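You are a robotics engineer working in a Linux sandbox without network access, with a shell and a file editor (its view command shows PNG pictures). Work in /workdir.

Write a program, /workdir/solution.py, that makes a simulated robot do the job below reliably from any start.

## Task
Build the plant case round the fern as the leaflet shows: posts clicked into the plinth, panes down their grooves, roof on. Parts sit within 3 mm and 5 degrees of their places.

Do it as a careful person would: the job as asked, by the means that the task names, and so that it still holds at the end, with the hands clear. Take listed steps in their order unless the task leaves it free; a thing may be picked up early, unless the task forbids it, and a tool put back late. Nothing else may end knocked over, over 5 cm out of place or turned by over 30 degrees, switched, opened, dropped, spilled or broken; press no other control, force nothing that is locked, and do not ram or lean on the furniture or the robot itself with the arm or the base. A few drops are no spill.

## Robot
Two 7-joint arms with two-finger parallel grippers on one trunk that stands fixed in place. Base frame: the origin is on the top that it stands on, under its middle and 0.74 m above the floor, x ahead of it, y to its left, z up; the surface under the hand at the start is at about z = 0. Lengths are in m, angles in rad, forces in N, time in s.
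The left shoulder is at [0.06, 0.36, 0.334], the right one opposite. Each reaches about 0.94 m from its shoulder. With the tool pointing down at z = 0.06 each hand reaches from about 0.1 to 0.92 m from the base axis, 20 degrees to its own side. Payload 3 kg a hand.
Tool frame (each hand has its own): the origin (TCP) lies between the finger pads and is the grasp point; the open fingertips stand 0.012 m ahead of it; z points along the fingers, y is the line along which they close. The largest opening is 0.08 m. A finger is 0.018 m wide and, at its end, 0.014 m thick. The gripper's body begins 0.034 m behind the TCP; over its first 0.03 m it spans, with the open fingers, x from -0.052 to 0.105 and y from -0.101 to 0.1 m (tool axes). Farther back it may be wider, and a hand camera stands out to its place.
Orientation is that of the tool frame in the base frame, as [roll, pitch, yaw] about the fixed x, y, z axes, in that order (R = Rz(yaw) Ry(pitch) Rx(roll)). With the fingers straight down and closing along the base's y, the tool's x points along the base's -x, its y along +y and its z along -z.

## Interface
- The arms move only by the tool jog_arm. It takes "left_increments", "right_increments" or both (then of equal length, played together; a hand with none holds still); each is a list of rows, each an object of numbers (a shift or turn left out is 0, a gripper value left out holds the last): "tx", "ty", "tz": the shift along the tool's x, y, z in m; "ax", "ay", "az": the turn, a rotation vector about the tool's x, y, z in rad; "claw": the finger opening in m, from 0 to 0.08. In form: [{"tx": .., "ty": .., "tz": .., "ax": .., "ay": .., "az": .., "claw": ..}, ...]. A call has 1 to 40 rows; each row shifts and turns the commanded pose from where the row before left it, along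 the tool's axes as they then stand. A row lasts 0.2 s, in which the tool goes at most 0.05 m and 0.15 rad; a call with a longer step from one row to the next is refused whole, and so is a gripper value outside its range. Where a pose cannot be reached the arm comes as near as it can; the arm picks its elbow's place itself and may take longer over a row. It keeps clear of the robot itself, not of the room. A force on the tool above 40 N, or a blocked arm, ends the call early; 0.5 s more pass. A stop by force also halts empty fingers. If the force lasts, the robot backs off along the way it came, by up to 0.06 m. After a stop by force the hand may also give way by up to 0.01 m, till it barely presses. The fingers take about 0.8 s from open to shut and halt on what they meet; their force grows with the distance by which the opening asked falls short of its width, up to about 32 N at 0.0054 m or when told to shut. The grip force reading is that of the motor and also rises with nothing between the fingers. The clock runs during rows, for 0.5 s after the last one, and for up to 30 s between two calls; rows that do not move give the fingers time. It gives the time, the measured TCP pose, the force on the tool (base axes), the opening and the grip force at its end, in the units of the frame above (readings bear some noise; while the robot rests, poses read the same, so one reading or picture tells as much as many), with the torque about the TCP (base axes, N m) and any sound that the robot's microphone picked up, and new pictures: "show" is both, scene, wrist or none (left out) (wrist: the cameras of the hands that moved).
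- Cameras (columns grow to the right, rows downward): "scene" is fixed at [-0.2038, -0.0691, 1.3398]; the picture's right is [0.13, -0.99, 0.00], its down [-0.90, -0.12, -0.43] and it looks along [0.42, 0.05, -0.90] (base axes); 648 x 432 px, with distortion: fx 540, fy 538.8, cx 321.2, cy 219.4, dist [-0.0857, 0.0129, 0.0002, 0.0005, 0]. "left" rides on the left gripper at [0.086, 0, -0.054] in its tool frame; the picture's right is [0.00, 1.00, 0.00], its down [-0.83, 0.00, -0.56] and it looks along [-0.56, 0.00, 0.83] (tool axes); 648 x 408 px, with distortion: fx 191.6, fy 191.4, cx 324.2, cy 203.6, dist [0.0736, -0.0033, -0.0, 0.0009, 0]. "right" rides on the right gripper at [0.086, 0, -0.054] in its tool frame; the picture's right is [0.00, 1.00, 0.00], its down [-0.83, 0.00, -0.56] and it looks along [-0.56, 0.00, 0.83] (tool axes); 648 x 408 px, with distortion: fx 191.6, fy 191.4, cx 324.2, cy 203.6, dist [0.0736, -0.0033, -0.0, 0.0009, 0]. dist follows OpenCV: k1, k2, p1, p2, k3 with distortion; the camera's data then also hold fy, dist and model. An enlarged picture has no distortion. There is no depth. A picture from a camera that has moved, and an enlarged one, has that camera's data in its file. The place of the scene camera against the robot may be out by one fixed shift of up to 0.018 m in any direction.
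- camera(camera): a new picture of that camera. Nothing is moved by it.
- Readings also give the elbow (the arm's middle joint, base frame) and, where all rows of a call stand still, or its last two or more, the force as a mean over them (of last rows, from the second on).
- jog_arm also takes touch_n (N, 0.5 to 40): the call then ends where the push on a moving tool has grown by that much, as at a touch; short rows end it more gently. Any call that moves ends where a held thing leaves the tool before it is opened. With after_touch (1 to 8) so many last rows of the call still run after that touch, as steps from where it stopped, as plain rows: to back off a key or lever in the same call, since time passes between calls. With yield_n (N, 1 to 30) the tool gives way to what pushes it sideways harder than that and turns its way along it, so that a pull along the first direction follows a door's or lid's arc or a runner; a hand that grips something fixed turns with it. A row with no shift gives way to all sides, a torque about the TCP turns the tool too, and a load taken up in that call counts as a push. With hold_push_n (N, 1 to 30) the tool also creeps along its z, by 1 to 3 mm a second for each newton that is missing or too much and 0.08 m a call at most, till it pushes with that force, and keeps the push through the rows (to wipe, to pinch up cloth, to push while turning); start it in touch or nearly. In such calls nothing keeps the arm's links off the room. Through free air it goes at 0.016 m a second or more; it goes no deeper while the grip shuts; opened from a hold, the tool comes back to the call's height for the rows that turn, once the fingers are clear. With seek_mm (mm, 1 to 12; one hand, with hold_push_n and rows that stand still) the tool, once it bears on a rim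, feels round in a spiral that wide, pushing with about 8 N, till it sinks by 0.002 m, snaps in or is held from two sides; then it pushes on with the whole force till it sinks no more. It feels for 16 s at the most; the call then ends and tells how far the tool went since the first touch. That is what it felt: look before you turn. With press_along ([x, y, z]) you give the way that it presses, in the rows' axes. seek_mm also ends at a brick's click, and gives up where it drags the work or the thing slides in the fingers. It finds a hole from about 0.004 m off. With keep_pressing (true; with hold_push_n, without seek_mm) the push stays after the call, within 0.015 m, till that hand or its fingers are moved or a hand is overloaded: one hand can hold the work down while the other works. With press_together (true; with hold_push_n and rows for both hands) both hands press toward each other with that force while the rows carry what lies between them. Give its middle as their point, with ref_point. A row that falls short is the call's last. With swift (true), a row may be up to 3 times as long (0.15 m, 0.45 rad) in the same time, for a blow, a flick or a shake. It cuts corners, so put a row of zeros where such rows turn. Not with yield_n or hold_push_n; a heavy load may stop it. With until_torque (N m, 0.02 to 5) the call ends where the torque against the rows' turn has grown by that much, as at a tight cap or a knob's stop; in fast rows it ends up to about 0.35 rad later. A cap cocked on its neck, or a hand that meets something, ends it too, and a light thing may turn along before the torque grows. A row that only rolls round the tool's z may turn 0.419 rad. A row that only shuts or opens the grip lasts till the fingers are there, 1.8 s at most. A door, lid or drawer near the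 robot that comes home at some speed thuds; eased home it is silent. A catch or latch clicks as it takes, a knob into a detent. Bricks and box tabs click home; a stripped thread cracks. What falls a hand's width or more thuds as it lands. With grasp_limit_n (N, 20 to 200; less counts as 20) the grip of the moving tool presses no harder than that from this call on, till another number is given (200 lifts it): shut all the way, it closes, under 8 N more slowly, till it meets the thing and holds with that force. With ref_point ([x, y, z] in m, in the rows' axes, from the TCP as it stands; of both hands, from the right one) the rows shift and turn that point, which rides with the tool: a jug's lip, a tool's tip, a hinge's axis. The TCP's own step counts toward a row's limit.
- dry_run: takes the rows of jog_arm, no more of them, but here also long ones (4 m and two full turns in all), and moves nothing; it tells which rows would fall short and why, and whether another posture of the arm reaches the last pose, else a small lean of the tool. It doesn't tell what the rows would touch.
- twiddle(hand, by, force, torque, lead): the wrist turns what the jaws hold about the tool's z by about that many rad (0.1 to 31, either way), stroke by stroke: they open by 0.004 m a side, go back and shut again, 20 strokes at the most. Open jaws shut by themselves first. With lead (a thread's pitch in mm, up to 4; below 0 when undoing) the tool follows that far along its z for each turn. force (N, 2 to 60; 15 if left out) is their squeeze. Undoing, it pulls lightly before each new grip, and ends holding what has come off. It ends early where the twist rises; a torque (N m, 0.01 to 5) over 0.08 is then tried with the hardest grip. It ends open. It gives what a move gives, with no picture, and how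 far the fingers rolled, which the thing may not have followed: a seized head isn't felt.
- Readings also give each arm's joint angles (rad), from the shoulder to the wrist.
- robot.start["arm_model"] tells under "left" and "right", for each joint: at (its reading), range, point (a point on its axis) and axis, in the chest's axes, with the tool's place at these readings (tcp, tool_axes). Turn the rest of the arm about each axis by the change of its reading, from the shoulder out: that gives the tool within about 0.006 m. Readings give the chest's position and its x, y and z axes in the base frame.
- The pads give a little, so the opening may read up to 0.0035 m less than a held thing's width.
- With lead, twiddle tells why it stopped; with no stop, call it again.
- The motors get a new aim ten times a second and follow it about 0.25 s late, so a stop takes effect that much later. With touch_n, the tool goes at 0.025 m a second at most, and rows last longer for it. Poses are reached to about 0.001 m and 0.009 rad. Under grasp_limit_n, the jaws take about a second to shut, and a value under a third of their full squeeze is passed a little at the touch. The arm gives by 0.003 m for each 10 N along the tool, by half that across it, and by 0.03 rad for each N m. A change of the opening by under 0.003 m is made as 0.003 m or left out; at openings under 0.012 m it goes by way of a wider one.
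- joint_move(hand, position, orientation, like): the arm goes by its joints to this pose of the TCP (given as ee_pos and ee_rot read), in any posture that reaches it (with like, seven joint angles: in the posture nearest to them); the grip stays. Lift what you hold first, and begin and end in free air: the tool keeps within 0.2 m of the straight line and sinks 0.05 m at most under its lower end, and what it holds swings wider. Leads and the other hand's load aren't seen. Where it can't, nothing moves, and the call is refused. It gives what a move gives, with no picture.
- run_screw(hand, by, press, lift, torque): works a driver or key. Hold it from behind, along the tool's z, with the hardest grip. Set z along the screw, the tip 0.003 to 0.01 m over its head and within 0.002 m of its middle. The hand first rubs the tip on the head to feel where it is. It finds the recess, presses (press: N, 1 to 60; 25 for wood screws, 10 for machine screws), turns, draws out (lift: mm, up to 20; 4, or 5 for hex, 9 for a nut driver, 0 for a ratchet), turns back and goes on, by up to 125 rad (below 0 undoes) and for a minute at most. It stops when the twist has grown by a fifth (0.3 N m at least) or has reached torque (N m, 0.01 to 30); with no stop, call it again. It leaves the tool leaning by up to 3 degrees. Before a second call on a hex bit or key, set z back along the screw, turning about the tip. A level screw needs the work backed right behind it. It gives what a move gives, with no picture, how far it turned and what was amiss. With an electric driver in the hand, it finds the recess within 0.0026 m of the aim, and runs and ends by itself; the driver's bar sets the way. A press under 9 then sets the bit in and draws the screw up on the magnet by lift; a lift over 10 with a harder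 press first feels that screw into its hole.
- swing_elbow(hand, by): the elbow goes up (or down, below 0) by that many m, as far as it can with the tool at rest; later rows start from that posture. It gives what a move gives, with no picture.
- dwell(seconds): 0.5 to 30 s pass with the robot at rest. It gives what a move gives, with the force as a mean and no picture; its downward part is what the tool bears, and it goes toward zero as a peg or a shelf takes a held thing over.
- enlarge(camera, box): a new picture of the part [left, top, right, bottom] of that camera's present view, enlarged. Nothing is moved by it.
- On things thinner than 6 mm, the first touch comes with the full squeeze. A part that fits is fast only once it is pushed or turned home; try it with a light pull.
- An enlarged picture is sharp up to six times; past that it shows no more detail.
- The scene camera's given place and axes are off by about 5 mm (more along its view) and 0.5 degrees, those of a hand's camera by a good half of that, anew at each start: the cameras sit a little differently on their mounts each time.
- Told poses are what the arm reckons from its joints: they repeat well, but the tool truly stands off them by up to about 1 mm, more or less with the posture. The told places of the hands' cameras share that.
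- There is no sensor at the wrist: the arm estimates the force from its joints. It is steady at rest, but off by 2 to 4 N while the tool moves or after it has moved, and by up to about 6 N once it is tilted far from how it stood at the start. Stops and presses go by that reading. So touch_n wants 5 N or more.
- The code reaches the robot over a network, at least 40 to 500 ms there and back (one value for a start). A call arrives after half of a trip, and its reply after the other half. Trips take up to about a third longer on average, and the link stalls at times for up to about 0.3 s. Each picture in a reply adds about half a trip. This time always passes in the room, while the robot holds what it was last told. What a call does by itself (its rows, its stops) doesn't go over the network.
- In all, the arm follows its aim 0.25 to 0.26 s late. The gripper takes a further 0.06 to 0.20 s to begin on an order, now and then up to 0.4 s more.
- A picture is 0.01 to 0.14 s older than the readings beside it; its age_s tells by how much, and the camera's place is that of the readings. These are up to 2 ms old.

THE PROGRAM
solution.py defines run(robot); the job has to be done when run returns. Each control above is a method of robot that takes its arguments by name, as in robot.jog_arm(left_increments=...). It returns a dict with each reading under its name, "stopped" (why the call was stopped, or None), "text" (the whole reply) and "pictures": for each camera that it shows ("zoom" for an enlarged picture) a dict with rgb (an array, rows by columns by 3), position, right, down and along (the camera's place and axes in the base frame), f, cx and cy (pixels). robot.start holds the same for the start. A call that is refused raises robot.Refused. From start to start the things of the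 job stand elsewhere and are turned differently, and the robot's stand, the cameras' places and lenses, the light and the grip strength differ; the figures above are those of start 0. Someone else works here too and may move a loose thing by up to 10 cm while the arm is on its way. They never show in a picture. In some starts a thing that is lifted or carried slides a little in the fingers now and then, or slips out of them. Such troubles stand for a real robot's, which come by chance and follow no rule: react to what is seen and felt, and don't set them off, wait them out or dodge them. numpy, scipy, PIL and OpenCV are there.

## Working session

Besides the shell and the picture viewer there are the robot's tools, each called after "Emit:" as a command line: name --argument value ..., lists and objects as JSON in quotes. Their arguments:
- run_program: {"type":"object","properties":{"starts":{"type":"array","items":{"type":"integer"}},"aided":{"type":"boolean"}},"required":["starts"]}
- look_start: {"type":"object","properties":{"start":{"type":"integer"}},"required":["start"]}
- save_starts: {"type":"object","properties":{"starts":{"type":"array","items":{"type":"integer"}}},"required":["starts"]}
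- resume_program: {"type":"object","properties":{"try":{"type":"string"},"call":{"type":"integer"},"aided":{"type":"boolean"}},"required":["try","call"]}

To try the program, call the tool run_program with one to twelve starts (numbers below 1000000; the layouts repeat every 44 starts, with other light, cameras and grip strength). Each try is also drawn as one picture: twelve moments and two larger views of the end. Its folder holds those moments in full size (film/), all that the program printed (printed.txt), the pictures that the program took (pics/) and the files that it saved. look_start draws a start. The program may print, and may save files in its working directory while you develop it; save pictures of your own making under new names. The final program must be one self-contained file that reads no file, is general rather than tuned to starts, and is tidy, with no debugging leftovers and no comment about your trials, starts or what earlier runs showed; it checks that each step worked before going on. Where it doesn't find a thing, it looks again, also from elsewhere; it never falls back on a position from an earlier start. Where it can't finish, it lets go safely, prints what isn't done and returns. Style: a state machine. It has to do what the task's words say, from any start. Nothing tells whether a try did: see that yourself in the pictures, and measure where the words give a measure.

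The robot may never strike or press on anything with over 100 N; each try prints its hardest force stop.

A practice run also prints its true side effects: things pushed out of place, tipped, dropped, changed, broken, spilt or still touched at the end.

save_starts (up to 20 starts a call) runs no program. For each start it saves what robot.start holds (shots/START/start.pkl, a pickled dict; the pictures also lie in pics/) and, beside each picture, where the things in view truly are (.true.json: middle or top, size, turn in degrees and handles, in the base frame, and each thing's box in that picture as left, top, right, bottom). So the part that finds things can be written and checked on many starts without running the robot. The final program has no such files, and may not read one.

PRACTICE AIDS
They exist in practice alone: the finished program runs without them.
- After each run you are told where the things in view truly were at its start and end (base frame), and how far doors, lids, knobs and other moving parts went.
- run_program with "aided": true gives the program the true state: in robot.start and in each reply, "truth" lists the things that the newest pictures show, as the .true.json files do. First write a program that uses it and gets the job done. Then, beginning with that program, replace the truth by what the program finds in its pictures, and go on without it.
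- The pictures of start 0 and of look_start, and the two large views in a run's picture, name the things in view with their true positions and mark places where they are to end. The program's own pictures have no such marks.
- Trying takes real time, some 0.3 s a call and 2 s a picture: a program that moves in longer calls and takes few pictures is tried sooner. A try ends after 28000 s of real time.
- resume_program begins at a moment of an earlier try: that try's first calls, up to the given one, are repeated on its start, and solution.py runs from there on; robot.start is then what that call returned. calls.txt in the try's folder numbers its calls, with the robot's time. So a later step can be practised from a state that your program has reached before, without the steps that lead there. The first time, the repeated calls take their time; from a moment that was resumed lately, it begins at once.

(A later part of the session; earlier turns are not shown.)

```bash
cd /workdir && cat dev/m4_job.py
```

```text
# ---------------------------------------------------------------- the job

STATIONS = [((0.34, 0.33, 0.34), 22), ((0.46, 0.25, 0.36), 38), ((0.33, 0.06, 0.34), 15)]     # left hand: place, tilt
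NEAR_STATION = ((0.25, 0.2, 0.34), 45)      # sees the bench beside the robot's foot
UNKNOWN = [block(frame([0.36, 0, 0]), (0.2, 0.55), 0.24)]
HOVER = 0.004           # a part is lined up this far over its seat's mouth
TIGHT = -0.004          # the least room for a short move; the balls round the hand are a little generous
FEELS = [(0, 0), (0, 0), (1, 0), (-1, 0), (0, 1), (0, -1), (2, 0), (-2, 0),
         (1, 1), (-1, -1), (1, -1), (-1, 1), (3, 0), (-3, 0)]       # mm, ahead and across
MEETING = np.array([0.36, 0.0, 0.42])       # where a pane is passed from hand to hand
TAKER_OPENING, HANDS_APART = 0.04, 0.012
MOST_TROUBLES = 12      # with one part


def leaflet_blocks(x, y, half):
    """Steps that cover the leaflet, which leans back from its foot at x."""
    return [block(frame([x + 0.1 + LEAFLET_SLOPE * low, y, 0]), (0.11, half), low + 0.03) for low in np.arange(0, 0.26, 0.03)]


def corner_blocks(x, y):
    """The two walls and the tall plant, by the middle of the row of panes in that corner."""
    return [block(frame([x + 0.81, 0, 0]), (0.5, 2), 2), block(frame([0, y - 0.8, 0]), (2, 0.5), 2),
            block(frame([x + 0.247, y + 0.86, 0]), (0, 0), 0.6, radius=0.125)]


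def tools_block(y):
    """The low things on the left, which begin at y."""
    return block(frame([0.28, y + 0.3, 0]), (0.55, 0.3), 0.1)


class Job:
    """The state machine: each state is a method that returns the next one."""

    def __init__(self, robot):
        self.robot, self.reply = robot, robot.start
        self.arms = [Arm(self, hand) for hand in ("left", "right")]
        self.columns = [arm.chain.column for arm in self.arms]
        self.eyes = {arm: View(robot.start["pictures"][arm.hand], arm) for arm in self.arms}
        self.leaflet = leaflet_blocks(0.49, 0, 0.3)     # the nearest that it may be, till it is seen
        self.row = np.array([0.355, -0.225])            # the same for the middle of the row of panes
        self.plinth = None
        self.loose, self.built, self.racks, self.boards, self.calibrated = [], [], [], [], []
        self.arm = self.part = self.grip = None
        self.seating = True
        self.troubles = self.misses = 0
        self.tried = Counter()      # for each arm and grip, what counts against it for the present part
        self.width = 0.0            # the opening with which the held part was gripped
        self.fast = False           # it has been felt to sit in its seat, or sticks there
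        self.slipped = False        # it has slipped from its grip
        self.proved = None          # after how many misses the other hand last saw it sit right in the fingers
        self.surveyed = False       # the plinth has been looked for since the part was taken
        self.case_views = []        # of the plinth, taken for a part that hides it
        self.random = np.random.default_rng(0)

    def run(self):
        state = self.begin
        while state:
            try:
                state = state()
            except (Trouble, self.robot.Refused, ValueError, IndexError) as trouble:        # the last two: a failed fit
                print(trouble)
                self.troubles += 1
                if state == self.give_up:
                    return
                state = self.recover if self.troubles < MOST_TROUBLES else self.give_up

    # ------------------------------------------------------------ helpers

    def call(self, name, **arguments):
        reply = getattr(self.robot, name)(**arguments)
        self.reply = {**self.reply, **reply}
        if "snap" in (reply.get("heard") or "") and self.holds() and self.part.kind is POST:
            self.fast = True
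        if "left the tool" in (reply.get("stopped") or ""):
            self.slipped = True
        return reply

    def again(self, why, state):
        """Goes back to a state that needs no new look round, unless that has been done too often."""
        if self.troubles + 1 >= MOST_TROUBLES:
            raise Trouble(why)
        print(why)
        self.troubles += 1
        return state

    @property
    def room(self):
        """What stands round the work. The hand may go among the tools only to fetch what has fallen there."""
        tools = max([self.row[1] + 0.84] + [part.origin[1, 3] + 0.2 for part in self.loose + [self.part] if part and part.fallen])
        return self.leaflet + corner_blocks(*self.row) + [tools_block(tools), BEHIND] + CAMERA_MAST

    def other(self, arm):
        return self.arms[arm is self.arms[0]]

    def open_seats(self, kind):
        return [seat for seat in kind.seats if not any(part.seat is seat for part in self.built)]

    def seat_poses(self, kind):
        return [self.plinth.pose @ seat for seat in self.open_seats(kind)]

    @property
    def due(self):
        """The kind of part that goes in next."""
        return next((kind for kind in KINDS if self.open_seats(kind)), None)

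    def room_built(self, margin=0.0):
        return [one for part in self.built for one in room_taken(part.kind, self.plinth.pose @ part.seat, margin)]

    def obstacles(self, without=None):
        if self.plinth is None:
            return self.room + UNKNOWN
        blocks = self.room + self.racks + [block(self.plinth.pose, PLINTH_HALF, PLINTH_TOP)] + self.room_built()
        return blocks + [one for part in self.loose if part is not without for one in room_taken(part.kind, part.pose)]

    def go(self, arm, posture, blocks):
        """One arm works at a time; the other waits high up."""
        idle = self.other(arm)
        if np.abs(idle.posture - PARKED).max() > 0.15:
            idle.travel(PARKED, blocks)
        arm.travel(posture, blocks)

    def look(self, arm, points=None):
        """A new picture from the hand's camera, enlarged to show the points."""
        if points is not None:
            eye = self.eyes[arm]
            pixels = eye.pixels(carry(inverse(arm.pose @ inverse(eye.tool) @ eye.camera), points))
            low, high = np.clip(pixels.min(0), 0, eye.size), np.clip(pixels.max(0), 0, eye.size)
            share = max(1 / 6, ((high - low + 16) / eye.size).max())
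            if share < 0.85:
                corner = np.clip((low + high - share * eye.size) / 2, 0, (1 - share) * eye.size)
                box = np.r_[corner, corner + share * eye.size].astype(int).tolist()
                return View(self.call("enlarge", camera=arm.hand, box=box)["pictures"]["zoom"], arm)
        return View(self.call("camera", camera=arm.hand)["pictures"][arm.hand], arm)

    def look_aslant(self, shifts, points):
        """A view from the first of these places near by that has room, if any has. The hand comes back."""
        arm, start = self.arm, self.arm.aim
        rooms = np.minimum([arm.room_along([shifted(start, shift)], self.obstacles()) for shift in shifts], 0.02)
        if rooms.max() < 0:
            return []
        arm.move(shifted(start, shifts[rooms.argmax()]), touch_n=12)
        view = self.look(arm, points)
        arm.move(start)
        return [view]

    def look_sideways(self, points):
        return self.look_aslant([self.arm.aim[:3, :3] @ [0, side * 0.05, -0.02] for side in (-1, 1)], points)

    def case(self, spread, pose=None):
        """The plinth with what is built on it, as one body that stands level."""
        shape = plinth_shape()
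        for part in self.built:
            shape.add(part.shape, part.seat, edges=part.kind is POST)
        pose = self.plinth.pose if pose is None else pose
        return Body(shape, upright(pose[:3, 3], yaw_of(pose)), doubt(spread, 0.0005, 0.15, spread * 500))

    def case_corners(self):
        top = POST_HEIGHT if len(self.built) > 1 else PLINTH_TOP
        return carry(self.plinth.pose, [(*np.multiply(PLINTH_HALF, corner), z) for corner in CORNERS for z in (0, top)])

    def floor_under(self, poses, without):
        """For a post at these poses: the height of the one level surface that is under it (or nan), and the room round it."""
        balls = POST.balls
        points = np.array([carry(pose, balls) for pose in poses])
        edge = block_distance(points, self.boards) if len(self.boards) == len(BOARD_BEYOND) else 0 * points[..., 0]
        floor = np.where(edge.min(1) > 0.018, 0, np.where(edge.max(1) < -0.008, BOARD, np.nan))
        return floor, block_distance(points, self.obstacles(without) + self.columns).min(1)

    def free_places(self):
        """Some poses in which the held post would lie on a level place of its own, with room for a grip."""
        poses = [upright((x, y, 0), yaw * DEG) @ frame([-POST_HEIGHT / 2, 0, 0.009], LYING)
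                 for x, y, yaw in product(np.arange(0.14, 0.5, 0.025), np.arange(-0.5, 0.51, 0.025), range(0, 360, 45))]
        floor, room = self.floor_under(poses, self.part)
        order = self.random.permutation(len(poses))
        free = [shifted(poses[k], UP * floor[k]) for k in order if floor[k] >= 0 and room[k] > 0.035]
        blocks = self.obstacles(self.part) + self.columns + [ROUND_MAST]
        return list(islice((pose for pose in free if POST.hand_fits(pose @ FLAT_GRIP.pose, blocks)), 24))

    def bed_down(self, part):
        """Puts right what is known of a lying post without a picture."""
        if part.kind is POST and part.lies:
            (floor,), (room,) = self.floor_under([part.pose], part)
            part.flat = abs(part.middle[2] - 0.009 - floor) < 0.008 and room > 0.008 and abs(part.pose[2, 2]) < 0.14
            part.square_up()

    def holds(self):
        if self.part is None or not self.part.held or self.slipped:
            return False
        return max(0.4 * self.width, self.width - 0.003) < self.arm.opening < self.width + 0.007

    # ------------------------------------------------------------ looking round

    def begin(self):
        for arm in self.arms:
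            arm.move(frame([0.43, arm.pose[1, 3], 0.38], arm.aim[:3, :3]), 0.04)
        return self.survey

    def survey(self):
        """Looks over the bench from several places, and finds the plinth and the parts that are still to go in."""
        views, blocks = [], self.room + UNKNOWN
        for arm in self.arms:
            if arm is self.arm and self.holds():
                continue
            for (x, y, z), tilt in STATIONS + [NEAR_STATION] * bool(self.troubles):
                elsewhere = self.random.uniform(-1, 1, 3) * [0.04, 0.06, 0.01] * bool(self.troubles)
                place = [x, y if arm.hand == "left" else -y, z] + elsewhere
                ways = [[hand_down(place, yaw * DEG, tilt * DEG)] for yaw in (0, -20, 20)]
                with suppress(NoWay):
                    self.go(arm, arm.choose(ways, blocks, np.array([0, 1, 1]))[1], blocks)
                    views.append(self.look(arm))
        if len(views) < 2:
            raise Trouble("the arms cannot look round")
        survey = Survey(views)
        if self.plinth is None:
            self.find_leaflet(survey)
        self.find_case(survey)
        if self.holds():
            self.surveyed = True
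            return self.carry_over
        if len(self.calibrated) < len(self.arms):
            self.find_parts(survey)
            for arm in self.arms[::-1]:
                if arm not in self.calibrated:
                    self.calibrate(arm)
            survey = Survey(views)
        self.find_parts(survey)
        if any(map(self.missing, KINDS)) and not self.troubles:
            raise Trouble("some part is not to be seen")
        return self.approach

    def find_leaflet(self, survey):
        nearby = [block(frame(), (0.44, 1), 1)] + [block(frame([0, y, 0]), (1, 0.4), 1) for y in (-0.6, 0.6)]
        score, pose = survey.find(LEAFLET_MARKS, [frame()], taken=nearby)[0]
        if score > 0.6:
            poses = [shifted(pose, EY * y) for y in np.arange(-0.1, 0.1, CELL)]
            pose = max(poses, key=lambda pose: survey.score(LEAFLET_ENDS, pose))
            self.leaflet = leaflet_blocks(pose[0, 3], pose[1, 3], LEAFLET_HALF + 0.02)

    def find_case(self, survey):
        """Finds the plinth by its own marks and those of what stands on it."""
        standing = [part for part in self.built if part.kind in (FERN, POST)]
        marks = np.vstack([PLINTH_MARKS] + [np.c_[carry(part.seat, part.kind.marks[:, :3]), part.kind.marks[:, 3:] * [1, 0.3]]
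                                            for part in standing])
        if self.plinth is None:
            poses = [survey.find(marks, turned(frame(), 180, 3))[0][1]]
        else:
            rests = [upright((0, 0, 0), yaw_of(self.plinth.pose) + twist * DEG) for twist in range(-60, 61, 3)]
            poses = [self.plinth.pose, survey.find(marks, rests)[0][1]]
        cases = [self.case(0.003, pose) for pose in poses]
        for case in cases:
            Fit(survey.nearest_views(case.pose[:3, 3]), [case]).run()
            TRACE('case', case, survey.score(marks, case.pose))
        case = max(cases, key=lambda case: case.support)
        if case.support < 0.15:
            raise Trouble("the plinth is not to be seen")
        self.plinth = Body(plinth_shape(), upright(case.pose[:3, 3] * [1, 1, 0], yaw_of(case.pose)))

    def missing(self, kind):
        return len(self.open_seats(kind)) - sum(part.kind is kind for part in self.loose)

    def find_parts(self, survey):
        """Colours tell where a part may be, and its edges whether it is there. Fallen parts are sought last."""
        self.built = [part for part in self.built
                      if part.kind is not FERN or survey.score(FERN.marks, self.plinth.pose @ part.seat) > 0.15]
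        self.loose, taken = [], self.room_built(0.004) + self.leaflet[:1]
        fumbled = self.due if self.due in PANES else None      # it may be in any pose
        beyond = corner_blocks(*self.row) + [BEHIND]
        for fallen, kinds in product((False, True), ([ROOF], [POST], PANES, [FERN])):
            ranked = []
            for kind in filter(self.missing, kinds):
                count = self.missing(kind) + 2 * len(kinds) + 7 * fallen
                found = survey.find(kind.marks, kind.falls if fallen else kind.rests, count, taken)
                if fallen and kind is fumbled:
                    found += Greenery(survey, 0, 0.26, taken + beyond).find(frame_marks(kind.size[0]), 3)
                for score, pose in found:
                    part = Part(kind, pose)
                    views = survey.nearest_views(part.middle)
                    if score > 0.4 and views:
                        part.locate(views, part.guesses(), scales=(1, 0.4) if kind is fumbled else (0.8,))
                        TRACE('found', score, part)
                        ranked.append((score * part.support, part))
            for merit, part in sorted(ranked, key=lambda pair: -pair[0]):
                overlap = (block_distance(carry(part.pose, part.kind.balls), taken) < 0.004).mean()
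< truncated lines 286-546 >
...return partial(self.inspect, *meetings[best][:2])

    def inspect(self, grip, spot):
        """The other hand sees how the pane sits in the fingers, and comes up to it if it needs a new grip."""
        giver, taker, part, kind = self.arm, self.other(self.arm), self.part, self.part.kind
        if not self.holds():
            raise Trouble("the %s is no longer in the hand" % kind.name)
        part.spot_in_hand(self.look(taker), giver)
        TRACE('spotted', part.pose @ inverse(part.taken))
        views = []
        for _ in range(2):
            views.append(self.look(taker, carry(giver.pose @ part.pose, kind.corners * 1.1)))
            part.locate_across(views, giver)
            TRACE('across', part, part.pose @ inverse(part.taken))
            if part.support < 0.25:
                part.pose = part.taken
                return self.again("the %s is hard to make out in the hand" % kind.name, self.present)
            distance, angle = gap(inverse(part.pose), inverse(part.taken))
            if self.seating and distance < 0.004 and angle < 3 * DEG and self.proved is None:
                part.pose, self.proved = part.taken, self.misses
                return self.carry_over
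            tool = giver.pose @ part.pose @ spot
            giver.load = NO_LOAD
            room = taker.room_along([kind.standoff(tool), tool], self.obstacles())
            giver.carries(carry(part.pose, kind.balls))
            if room < 0 or not taker.move(kind.standoff(tool), touch_n=8):
                return self.again("the %s has to be held out in another way" % kind.name, self.present)
        return partial(self.take_over, grip, tool)

    def take_over(self, grip, tool):
        """The other hand closes on the pane; only then does the first one let go."""
        giver, taker, kind = self.arm, self.other(self.arm), self.part.kind
        if not (any(taker.move(tool, 0.01, touch_n=6) for _ in range(2)) and grip.holds_at(taker.grip(0.0))):
            taker.grip(TAKER_OPENING)
            taker.move(kind.standoff(taker.aim), 0.02)
            return self.again("the other hand did not get hold of the %s" % kind.name, self.present)
        self.arm, self.grip, self.seating = taker, grip, grip in kind.grips
        self.note_grip(tool)
        giver.load = NO_LOAD
        giver.grip(kind.opening)
        giver.move(kind.standoff(giver.aim), 0.02, touch_n=10)
        giver.travel(PARKED, self.obstacles())
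        return self.carry_over

    # ------------------------------------------------------------ seating a part

    def carry_over(self):
        """Carries the part to above a seat, and sees how it now sits in the hand. The far seats come first."""
        arm, part, kind = self.arm, self.part, self.part.kind
        if not self.seating:
            return self.present if kind in PANES else self.lay_aside
        poses = self.seat_poses(kind)
        nearness = [-3 * np.linalg.norm(pose[:2, 3] - arm.chain.points[0, :2]) for pose in poses]
        way = best_way(arm, kind, inverse(part.pose), poses, self.obstacles(), kind.rise, nearness, tries=64, room=-0.001)
        if np.isinf(way.cost):
            raise Trouble("the %s cannot be brought to a seat" % kind.name)
        part.seat = self.open_seats(kind)[way.index]
        try:
            self.go(arm, way.posture, self.obstacles())
        except NoWay as trouble:
            self.get_clear()
            return self.again(str(trouble), self.carry_over)
        behind = [UP * rise - 0.09 * arm.ahead for rise in (0, 0.06, 0.12)]
        self.case_views = self.look_aslant(behind, self.case_corners()) if kind is FERN else []     # it hides the plinth
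        self.measure_both(0.003, closely=False)
        return self.line_up

    def measure_both(self, spread, closely=True):
        """Measures the case and the held part in the same pictures."""
        arm, part, kind = self.arm, self.part, self.part.kind
        if not self.holds():
            raise Trouble("the %s is no longer in the hand" % kind.name)
        views = [self.look(arm, np.vstack([self.case_corners(), carry(arm.pose @ part.pose, kind.corners)]))]
        part.locate_in_hand(views[0])
        if closely and kind not in (FERN, ROOF):
            ends = [(side * kind.size[0], 0, 0) for side in (-1, 1)]
            ends = np.array([carry(pose, ends) for pose in (self.over_seat(kind.depth), arm.pose @ part.pose)])
            near = ends[:, np.argmax(ends[0] @ arm.pose[:3, 0])]
            views.append(self.look(arm, np.vstack([near + 0.015 * way for way in np.vstack([np.eye(3), -np.eye(3)])])))
        case = self.plinth
        for scale in (1, 0.4):
            case = self.case(spread * scale, case.pose)
            part.doubt = part.play * scale * (0.6 if kind.slips else 0.6 + 0.4 * min(self.misses, 5))
            FIT(Fit(self.case_views + views, [case, part]).run())
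        if kind is POST and part.support < 0.3 and self.misses % 12 < 8:        # then the grip is the better guide
            part.pose = part.taken
        arm.carries(carry(part.pose, kind.balls))
        TRACE('both', case, part)
        if case.support > (0.28 if closely else 0.2):
            self.plinth.pose = case.pose
        elif case.seen > 5 and not self.surveyed:
            raise Trouble("the case is not where it was seen")

    def over_seat(self, height):
        """The pose of the held part at this height over its seat."""
        seat = shifted(self.plinth.pose @ self.part.seat, UP * height)
        return nearest_turn(self.part.kind, seat, self.arm.pose @ self.part.pose)

    def height(self):
        """How far the held part is from sitting home."""
        return (self.arm.pose @ self.part.pose - self.over_seat(0))[2, 3]

    def vantage(self):
        """The pose near the seat's mouth in which the held part is measured against it."""
        back, above = self.part.kind.vantage
        return shifted(self.over_seat(self.part.kind.depth + above), -back * self.arm.ahead)

    def line_up(self):
        """Brings the part near its seat's mouth, by sight."""
        arm, part = self.arm, self.part
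        for least in (0.3, 0.36, 0.36, 0.36):       # the first view is from afar, and shows less of a pane's edges
            if part.kind in PANES and (self.misses > 3 + (self.proved or 0) or self.proved is None and part.support < least):
                return self.again("the %s may have shifted in the fingers" % part.kind.name, self.present)
            if arm.room_along([self.vantage() @ inverse(part.pose)], self.obstacles(), NO_LOAD) < TIGHT:
                raise Trouble("there is no room to line the %s up" % part.kind.name)
            if not arm.steer(part.pose, self.vantage()):
                return self.after_touch()
            self.measure_both(0.001)
            distance, angle = gap(arm.pose @ part.pose, self.vantage())
            if distance < 0.003 and angle < 1.2 * DEG and (part.kind not in PANES or part.support > 0.36):
                break
        return self.enter

    def after_touch(self):
        """A post that touches early may have slid down in the fingers and be in its socket all the same."""
        may_be_in = self.part.kind is POST and self.height() < POST.depth + MOST_SLIDE
        return self.click if may_be_in else self.back_out

    def enter(self):
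        """Feels whether the part goes into its seat's mouth; after a miss it is tried a little to one side."""
        arm, part, kind = self.arm, self.part, self.part.kind
        aside = 0.001 * np.array(FEELS[self.misses % len(FEELS)]) @ [arm.ahead, np.cross(UP, arm.ahead)]
        target = shifted(self.over_seat(kind.depth + HOVER), aside)
        if not arm.steer(part.pose, target):
            return self.after_touch()
        arm.settle(part.pose, target)
        TRACE('hover', part, (arm.pose @ part.pose - target)[:3, 3] * 1000)
        arm.lift(max(kind.depth - 0.01, -0.004) - self.height(), 0.002, touch_n=6)
        TRACE('entered', kind.depth - self.height())
        if not self.holds():
            return self.release
        if kind is POST:
            on_rim = self.height() > kind.depth - 0.0035 and self.misses % 3 != 2
            return self.back_out if on_rim else self.click
        if kind in PANES:
            part.locate_in_hand(self.look(arm, carry(arm.pose @ part.pose, kind.corners)))
            TRACE('in mouth', part)
            if gap(arm.pose @ part.pose, self.over_seat(0))[1] > 2.5 * DEG:
                return self.back_out
        return self.lower if self.height() < kind.depth - 0.0035 else self.back_out

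    def lower(self):
        """Lets the part down till it bears on its seat. Rubbing on the way may pass for a touch, so it pushes on."""
        arm, kind = self.arm, self.part.kind
        for _ in range(4):
            if self.height() > 0.008 and self.holds():
                arm.lift(0.005 - self.height(), 0.005, touch_n=12)
        for _ in range(2):
            if self.height() > 0.002 and self.holds():
                arm.lift(-min(self.height(), 0.01) - 0.004, 0.002, touch_n=7)
        TRACE('lowered', self.height())
        self.fast = self.holds() and self.height() < (0.03 if kind in PANES else kind.depth / 2)
        return self.release if self.fast or not self.holds() else self.back_out

    def click(self):
        """Presses the post till it snaps in. If it does not, the height at which it stands tells how far it has slid."""
        arm, part = self.arm, self.part
        for force in (18, 26, 32):
            if self.fast or not self.holds():
                return self.release
            if arm.lift(-0.016, 0.002, touch_n=force):
                return self.back_out
        TRACE('pressed', self.height())
        if self.height() > POST.depth + 0.003:
            part.pose = part.taken = part.taken @ frame(UP * (POST.depth - self.height()))
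        return self.back_out

    def draw_up(self, height):
        """Lifts the held part with a light pull, and tells whether it came. The first stop may be a false one."""
        goal = shifted(self.arm.aim, UP * height)
        return any(self.arm.move(goal, height / 8, touch_n=force) for force in (6, 8))

    def back_out(self):
        """Draws the part up for a new try. One that is fast is let go and looked at; so is the fern, which hides its foot."""
        kind = self.part.kind
        self.misses += 1
        if self.fast or (kind is FERN and self.misses > 2):
            return self.release
        rise = max(0.004, kind.depth + kind.vantage[1] - 0.005 - self.height())
        self.fast = not (self.draw_up(0.008) and self.draw_up(rise))
        if self.fast:
            return self.release
        if self.misses % 6 == 0:
            raise Trouble("the %s does not go in" % kind.name)
        return self.line_up

    def let_go(self):
        arm, part = self.arm, self.part
        part.pose, part.held, arm.load = arm.pose @ part.pose, False, NO_LOAD
        arm.grip(part.kind.opening)
        arm.move(part.kind.standoff(arm.aim), 0.02)

    def release(self):
        self.let_go()
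        return self.check

    def check(self):
        """Looks whether the part sits in its seat."""
        arm, part, kind = self.arm, self.part, self.part.kind
        part.pose = nearest_turn(kind, self.plinth.pose @ part.seat, part.pose)
        both = np.vstack([self.case_corners(), carry(part.pose, kind.corners)])
        views = self.look_sideways(both) if kind is FERN else []
        views += [self.look(arm, both), self.look(arm, carry(part.pose, kind.corners))]
        if kind is FERN and not self.fast:
            part.locate(views, part.guesses())
        for scale in (1, 0.4):
            case = self.case(0.002 * scale)
            part.doubt = scale * doubt(0.001, 0.002, 1 if kind in (FERN, ROOF) else 0.4, 0 if kind is FERN else 0.7)
            FIT(Fit(views, [case, part]).run())
            self.plinth.pose = case.pose
        seat = nearest_turn(kind, case.pose @ part.seat, part.pose)
        distance, angle = gap(part.pose, seat)
        TRACE('check', case, part, inverse(seat) @ part.pose)
        self.part = None
        if part.support < 0.3:
            raise Trouble("the %s is not to be seen in its seat" % kind.name)
        if self.fast if kind is POST else distance < 0.003 and angle < (4 if kind is FERN else 2.5) * DEG:
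            self.built.append(part)
            self.tried.clear()
            self.troubles = 0
            return self.approach
        self.loose.append(part)
        return self.again("the %s does not sit well" % kind.name, self.approach)

    # ------------------------------------------------------------ trouble and the end

    def rise_or_sink(self, heights, step, touch):
        """Moves the hand up or down by the first of the heights for which it has room."""
        arm, blocks = self.arm, self.obstacles(self.part)
        room = min(0.0, arm.room_along([arm.pose], blocks, NO_LOAD)) + TIGHT
        for height in heights:
            if arm.room_along([shifted(arm.pose, UP * height)], blocks, NO_LOAD) > room:
                return arm.lift(height, step, touch_n=touch)

    def get_clear(self):
        """Eases down what has slipped and still hangs in the fingers, opens them, and draws the hand up."""
        arm, part = self.arm, self.part
        if part and not self.holds():
            if part.held and arm.opening > 0.6 * self.width:
                self.rise_or_sink((-0.16, -0.12, -0.08, -0.06, -0.04, -0.02), 0.005, 5)
            part.held, arm.load = False, NO_LOAD
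            arm.grip(max(arm.opening, part.kind.opening))
        left = (0.42 if self.holds() else 0.34) - arm.pose[2, 3]
        self.rise_or_sink([height for height in (left, 0.1, 0.05) if 0 < height <= left], 0.02, 12)

    def recover(self):
        if self.holds() and self.fast:
            return self.release
        if self.arm:
            self.get_clear()
            if self.arm.pose[2, 3] < 0.3:
                self.arm.travel(PARKED, self.obstacles())
        return self.survey

    def give_up(self):
        """Puts a held part back where it was taken from, and draws the hands away."""
        print("not done:", ", ".join(kind.name for kind in KINDS for _ in self.open_seats(kind)))
        if self.arm:
            with suppress(Trouble, self.robot.Refused):
                if self.holds() and self.fast:
                    self.let_go()
                self.get_clear()
                if self.holds():
                    self.put_down(self.way_down(self.part.origin))
            with suppress(Trouble, self.robot.Refused):
                if self.holds():
                    self.arm.lift(-self.arm.pose[2, 3], 0.01, touch_n=8)
                    self.let_go()
                self.arm.travel(PARKED, self.obstacles())

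    def finish(self):
        self.arm.travel(PARKED, self.obstacles())
        print("the case is built")


def run(robot):
    Job(robot).run()
```

```bash
cd /workdir && sed -n 280,550p dev/m4_job.py
```

```text
                    if score > 0.4 and views:
                        part.locate(views, part.guesses(), scales=(1, 0.4) if kind is fumbled else (0.8,))
                        TRACE('found', score, part)
                        ranked.append((score * part.support, part))
            for merit, part in sorted(ranked, key=lambda pair: -pair[0]):
                overlap = (block_distance(carry(part.pose, part.kind.balls), taken) < 0.004).mean()
                least = part.kind.least_merit * (0.7 if fallen and self.arm else 1.7 if part.kind is fumbled else 1)
                if self.missing(part.kind) and merit > least and (part.kind is ROOF or overlap < 0.1 + 0.2 * part.askew):
                    self.loose.append(part)
                    taken = taken + room_taken(part.kind, part.pose, 0.004)
        if not self.built:
            self.racks = [block(part.pose, *RACKS[part.kind]) for part in self.loose if part.kind in RACKS]
            rows = {kinds: [part for part in self.loose if part.kind in kinds] for kinds in BOARD_BEYOND}
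            self.boards = [board_under(row, BOARD_BEYOND[kinds]) for kinds, row in rows.items() if len(row) > 2]
            if len(rows[PANES]) > 2:
                self.row = np.median([part.middle[:2] for part in rows[PANES]], 0)
        for part in self.loose:
            self.bed_down(part)

    def calibrate(self, arm):
        """Rolls the hand over the plinth: the three views tell how the camera truly sits on it."""
        above = self.plinth.pose[:3, 3] + UP * 0.15
        ways = [[hand_down(above, (middle + roll) * DEG) for roll in (110, 0, -110)] for middle in range(-60, 61, 30)]
        self.go(arm, arm.choose(ways, self.obstacles())[1], self.obstacles())
        views = [self.look(arm, self.case_corners())]
        for _ in range(2):
            arm.move(arm.aim @ upright((0, 0, 0), -110 * DEG))
            views.append(self.look(arm, self.case_corners()))
        for spread in (0.005, 0.002):
            case = self.case(spread)
            arm.mount = arm.mount @ Fit(views, [case], mount_doubt=MOUNT_UNKNOWN * spread / 0.005).run().mount_change
            self.plinth.pose = case.pose
        TRACE('calibrated', arm.hand, case, arm.mount)
        if case.support < 0.3:
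            arm.mount = np.eye(4)
            raise Trouble("the plinth is not where it was seen")
        self.calibrated.append(arm)

    # ------------------------------------------------------------ taking a part

    def asides(self, kind):
        """Where a part may be laid for a new grip: the fern on the plinth, a post on the bench. A pane needs no place."""
        if kind is FERN:
            return [self.plinth.pose @ upright((0.062 * a, -0.048 * b, PLINTH_TOP + 0.0275), b * 90 * DEG) @ frame(rotation=LYING)
                    for a, b in CORNERS]
        return self.free_places() if kind is POST else None

    def plan(self, kind, parts, grips, targets, rise):
        """The cheapest arm, part, grip and way with which one of the parts is taken, and gets to one of the targets."""
        for how in (dict(tries=16, lift=0.14 if targets is None else LIFT), dict(tries=64, room=-0.001)):
            least, best = np.inf, None
            for grip, arm in product(grips, self.arms):
                cost = grip.cost + self.tried[arm, grip]
                if cost < least and any(part.has_room_for(grip, self.obstacles(part) + self.columns) for part in parts):
                    if targets is not None:
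                        cost += best_way(arm, kind, grip.pose, targets, self.obstacles(parts[0]), rise, near=HOME, **how).cost
                    for part in parts:
                        if cost < least:
                            way = best_way(arm, kind, grip.open_pose, [part.pose], self.obstacles(part), **how)
                            if cost + way.cost < least:
                                least, best = cost + way.cost, (arm, part, grip, way)
            if best:
                TRACE('plan', kind.name, best[0].hand, least, best[2].pose)
                return best
        return None

    def plan_seating(self, kind, parts):
        return self.plan(kind, parts, kind.grips, self.seat_poses(kind), kind.rise)

    def plan_taking(self, kind, parts):
        """A plan to seat one of the parts or, failing that, to take one with a spare grip."""
        plan = self.plan_seating(kind, [part for part in parts if part.flat or not (kind is POST and part.lies)])
        self.seating = plan is not None
        return plan or parts and kind.spare_grips and self.plan(kind, parts, kind.spare_grips, self.asides(kind), LIFT)

    def approach(self):
        """Brings the hand up to the next part; one that lies, or is astray on the plinth, comes first if it can."""
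        kind = self.due
        if kind is None:
            return self.finish
        parts = [part for part in self.loose if part.kind is kind]
        if not parts:
            raise Trouble("no %s is to be seen" % kind.name)
        astray = [part for part in parts if part.askew or np.linalg.norm((part.pose - self.plinth.pose)[:2, 3]) < 0.125]
        plan = self.plan_taking(kind, astray) or self.plan_taking(kind, [part for part in parts if part not in astray])
        if not plan:
            self.tried.clear()
            self.part = next((part for part in parts if part.askew), None)
            if self.part:
                return self.push
            raise Trouble("no arm can take the %s" % kind.name)
        self.arm, self.part, self.grip, way = plan
        self.part.pose = way.pose
        self.tried[self.arm, self.grip] += 1.5
        self.arm.grip(kind.opening)
        try:
            self.go(self.arm, way.posture, self.obstacles())
        except NoWay as trouble:
            self.tried[self.arm, self.grip] = np.inf
            return self.again(str(trouble), self.approach)
        return self.sight

    def pushes(self, part, blocks):
        """Ways, backwards, in which the shut fingers move a lying part, and nothing else, to where a grip has room."""
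        kind, balls = part.kind, carry(part.pose, part.kind.balls)
        least = [min(block_distance(balls, [one]).min(), 0.012) - 0.008 for one in blocks]
        for heading, length in product(range(0, 360, 20), (0.06, 0.1, 0.14)):
            way = turn(UP * heading * DEG) @ EX
            swept = balls + np.linspace(0, length, 9)[:, None, None] * way
            moved = Part(kind, shifted(part.pose, length * way))
            if (any(block_distance(swept, [one]).min() < room for one, room in zip(blocks, least))
                    or not any(moved.has_room_for(grip, blocks) for grip in kind.spare_grips[:6])):
                continue
            for start in part.from_above() if kind in PANES else part.from_behind(way):
                end = shifted(start, (length + 0.009) * way)
                if kind.hand_fits(start, blocks, 0) and kind.hand_fits(end, blocks, 0):
                    yield [shifted(end, UP * 0.07), end, start, shifted(start, UP * 0.07)]

    def push(self):
        """Moves a lying part out of a place in which no grip has room. A pane is pressed on its glass and drawn along."""
        part, boards = self.part, [board[:6] + [0, BOARD] for board in self.boards]
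        ways = list(self.pushes(part, self.obstacles(part) + self.columns + boards))
        ways = [ways[k] for k in self.random.permutation(len(ways))[:60]]
        choices = [(arm, *arm.postures(ways, self.obstacles(part), 0.0, room=-0.001)) for arm in self.arms if ways]
        if not any(np.isfinite(costs).any() for _, costs, _ in choices):
            raise Trouble("no arm can take the %s" % part.kind.name)
        arm, costs, postures = min(choices, key=lambda choice: choice[1].min())
        _, end, start, _ = ways[costs.argmin()]
        self.arm, run = arm, (end - start)[:3, 3]
        arm.grip(0.0)
        self.go(arm, postures[costs.argmin()], self.obstacles())
        if part.kind in PANES:
            arm.touch(start, 0.016)
            arm.move(shifted(arm.aim, run), 0.005, hold_push_n=7, touch_n=15)
            arm.aim = arm.pose
            arm.lift(0.02)
        elif arm.move(start, 0.01, touch_n=6):
            arm.move(end, 0.005, touch_n=8)
            arm.move(shifted(arm.aim, 0.01 * (UP - unit(run))))
        self.part = None
        raise Trouble("the %s lay too tight for a grip" % part.kind.name)

    def sight(self):
        """Measures the part from close by, till the hand stands right before it."""
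        arm, part, kind = self.arm, self.part, self.part.kind
        others = [other for other in self.loose if other is not part]
        aslant = self.look_sideways(part.surroundings) if kind in PANES or part.lies or part.may_lean else []
        for attempt in range(4):
            views = aslant + [self.look(arm, part.surroundings)]
            part.locate(views, [part.pose] if attempt else part.guesses(), others)
            self.bed_down(part)
            TRACE('sight', part)
            if part.support < (0.24 if kind is POST and part.lies else 0.3):
                raise Trouble("the %s is not where it was seen" % kind.name)
            tool = part.pose @ self.grip.open_pose
            before = kind.standoff(tool)
            distance, angle = gap(arm.pose, before)
            if angle > 45 * DEG or arm.room_along([before, tool], self.obstacles(part)) < TIGHT:
                return self.again("the %s has to be taken in another way" % kind.name, self.approach)
            if not arm.move(before, touch_n=10):
                raise Trouble("the hand met something before the %s" % kind.name)
            if distance < 0.006 and angle < 6 * DEG:
                break
        return self.take

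    def take(self):
        """Closes the fingers on the part and lifts it, unless it stands in a seat already."""
        arm, part, kind = self.arm, self.part, self.part.kind
        tool = part.pose @ self.grip.open_pose
        if self.grip.pinch:
            arm.touch(tool @ frame(-EZ * 0.004), 0.016)
            tool = arm.aim
        elif not any(arm.move(tool, 0.01, touch_n=8) for _ in range(2)):
            if self.seating or gap(arm.pose, tool)[0] > 0.01:       # a spare grip may be shallow
                raise Trouble("the hand met something at the %s" % kind.name)
            arm.lift(0.001)
        if not self.grip.holds_at(arm.grip(0.0, self.grip.squeeze)):
            raise Trouble("the fingers did not close on the %s" % kind.name)
        if part in self.loose:
            self.loose.remove(part)
            part.origin = part.pose
        self.note_grip(tool)
        for part.seat in self.open_seats(kind):
            if kind is POST and gap(self.over_seat(0), part.origin)[0] < 0.005:
                return self.click
        if not arm.lift(LIFT, 0.0125) or not self.holds():
            raise Trouble("the %s did not come up" % kind.name)
        return self.carry_over

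    def note_grip(self, tool):
        """The fingers have closed on the part, and the grip asked for the hand to be at this pose."""
        arm, part = self.arm, self.part
        self.width, self.misses, self.proved = arm.opening, 0, None
        self.fast = self.slipped = self.surveyed = False
        part.pose = part.taken = shifted(inverse(self.grip.pose), (inverse(arm.aim) @ tool)[:3, 3])
        part.held, part.play = True, np.multiply(self.grip.play or part.kind.play, [0.001] * 3 + [DEG] * 3)
        arm.carries(carry(part.pose, part.kind.balls))

    def way_down(self, pose):
        return best_way(self.arm, self.part.kind, inverse(self.part.pose), [pose], self.obstacles(), LIFT, tries=48)

    def put_down(self, way):
        """Sets the held part down by touch, and lets go of it."""
        arm, part = self.arm, self.part
        if np.isinf(way.cost):
            raise Trouble("there is no place to put the %s down" % part.kind.name)
        self.go(arm, way.posture, self.obstacles())
        arm.lift(0.02 - LIFT, 0.005, touch_n=10)
        arm.lift((way.pose - arm.pose @ part.pose)[2, 3] - 0.012, 0.004, touch_n=5)
        self.let_go()
        self.loose.append(part)
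        self.bed_down(part)

    def lay_aside(self):
        """Lays the part down in such a way that it can be taken anew with a better grip."""
        kind = self.part.kind
        self.tried.clear()
        ways = {Part(kind, pose): self.way_down(pose) for pose in self.asides(kind)}
        places = sorted((place for place in ways if np.isfinite(ways[place].cost)), key=lambda place: ways[place].cost)
        plan = places and self.plan_seating(kind, places)
        if not plan:
            return self.again("there is no place to lay the %s aside" % kind.name, self.lay_aside)
        self.put_down(ways[plan[1]])
        return self.again("the %s is laid aside for a new grip" % kind.name, self.approach)

    # ------------------------------------------------------------ passing a pane to the other hand

    def meetings(self, grips):
        """Some ways for the hands to meet: the grip, its pose on the pane, the giver's pose, and the taker's way out."""
        giver, taker, part = self.arm, self.other(self.arm), self.part
        mine, theirs = hand_balls(part.kind.opening), hand_balls(TAKER_OPENING)
        for grip, yaw in product(grips, (0, np.pi)):
            spot = upright((0, 0, 0), yaw) @ grip.pose
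            tool = part.pose @ spot
            if (cdist(mine[:, :3], carry(tool, theirs[:, :3])) - mine[:, 3:] - theirs[:, 3]).min() < HANDS_APART:
                continue
            middle, arm = carry(inverse(tool), [part.middle, -EZ * 0.1])
            outlook = frame([middle[0], np.copysign(0.11, -arm[1]), -0.07])
            turns = Rotation.random(2000, self.random).as_matrix()
            ease = turns[:, :, 2] @ giver.inward + turns @ tool[:3, 2] @ taker.inward
            for rotation in turns[np.argsort(-ease)[:100 // (len(grips) + 1)]]:
                pose = frame(MEETING + self.random.uniform(-0.04, 0.04, 3) - rotation @ part.middle, rotation)
                yield grip, spot, pose, [pose @ tool, part.kind.standoff(pose @ tool), pose @ tool @ outlook]

    def present(self):
        """Holds the pane out to the other hand: for the grip that seats it or, if that has no room, for one at its foot."""
        giver, taker, part, kind = self.arm, self.other(self.arm), self.part, self.part.kind
        self.get_clear()
        blocks = self.obstacles()
        seats = best_way(taker, kind, kind.grips[0].pose, self.seat_poses(kind), blocks, kind.rise, near=HOME)
        at_foot = [grip for grip in kind.spare_grips if grip.pose[2, 3] < 0.03]
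        for grips in (kind.grips if np.isfinite(seats.cost) else [], at_foot):
            meetings = list(self.meetings(grips))
            if meetings:
                giving = giver.postures([[kind.standoff(pose), pose] for _, _, pose, _ in meetings], blocks, tries=12)
                taking = taker.postures([way for *_, way in meetings], blocks, TAKER_OPENING, tries=12)
                costs = giving[0] + taking[0] + [grip.cost for grip, *_ in meetings]
                if np.isfinite(costs.min()):
                    break
        else:
            raise Trouble("the hands cannot meet")
        best = costs.argmin()
        TRACE('meeting', costs[best], meetings[best][1])
        self.go(giver, giving[1][best], blocks)
        taker.grip(TAKER_OPENING)
        taker.travel(taking[1][best], blocks)
        return partial(self.inspect, *meetings[best][:2])

    def inspect(self, grip, spot):
        """The other hand sees how the pane sits in the fingers, and comes up to it if it needs a new grip."""
        giver, taker, part, kind = self.arm, self.other(self.arm), self.part, self.part.kind
```

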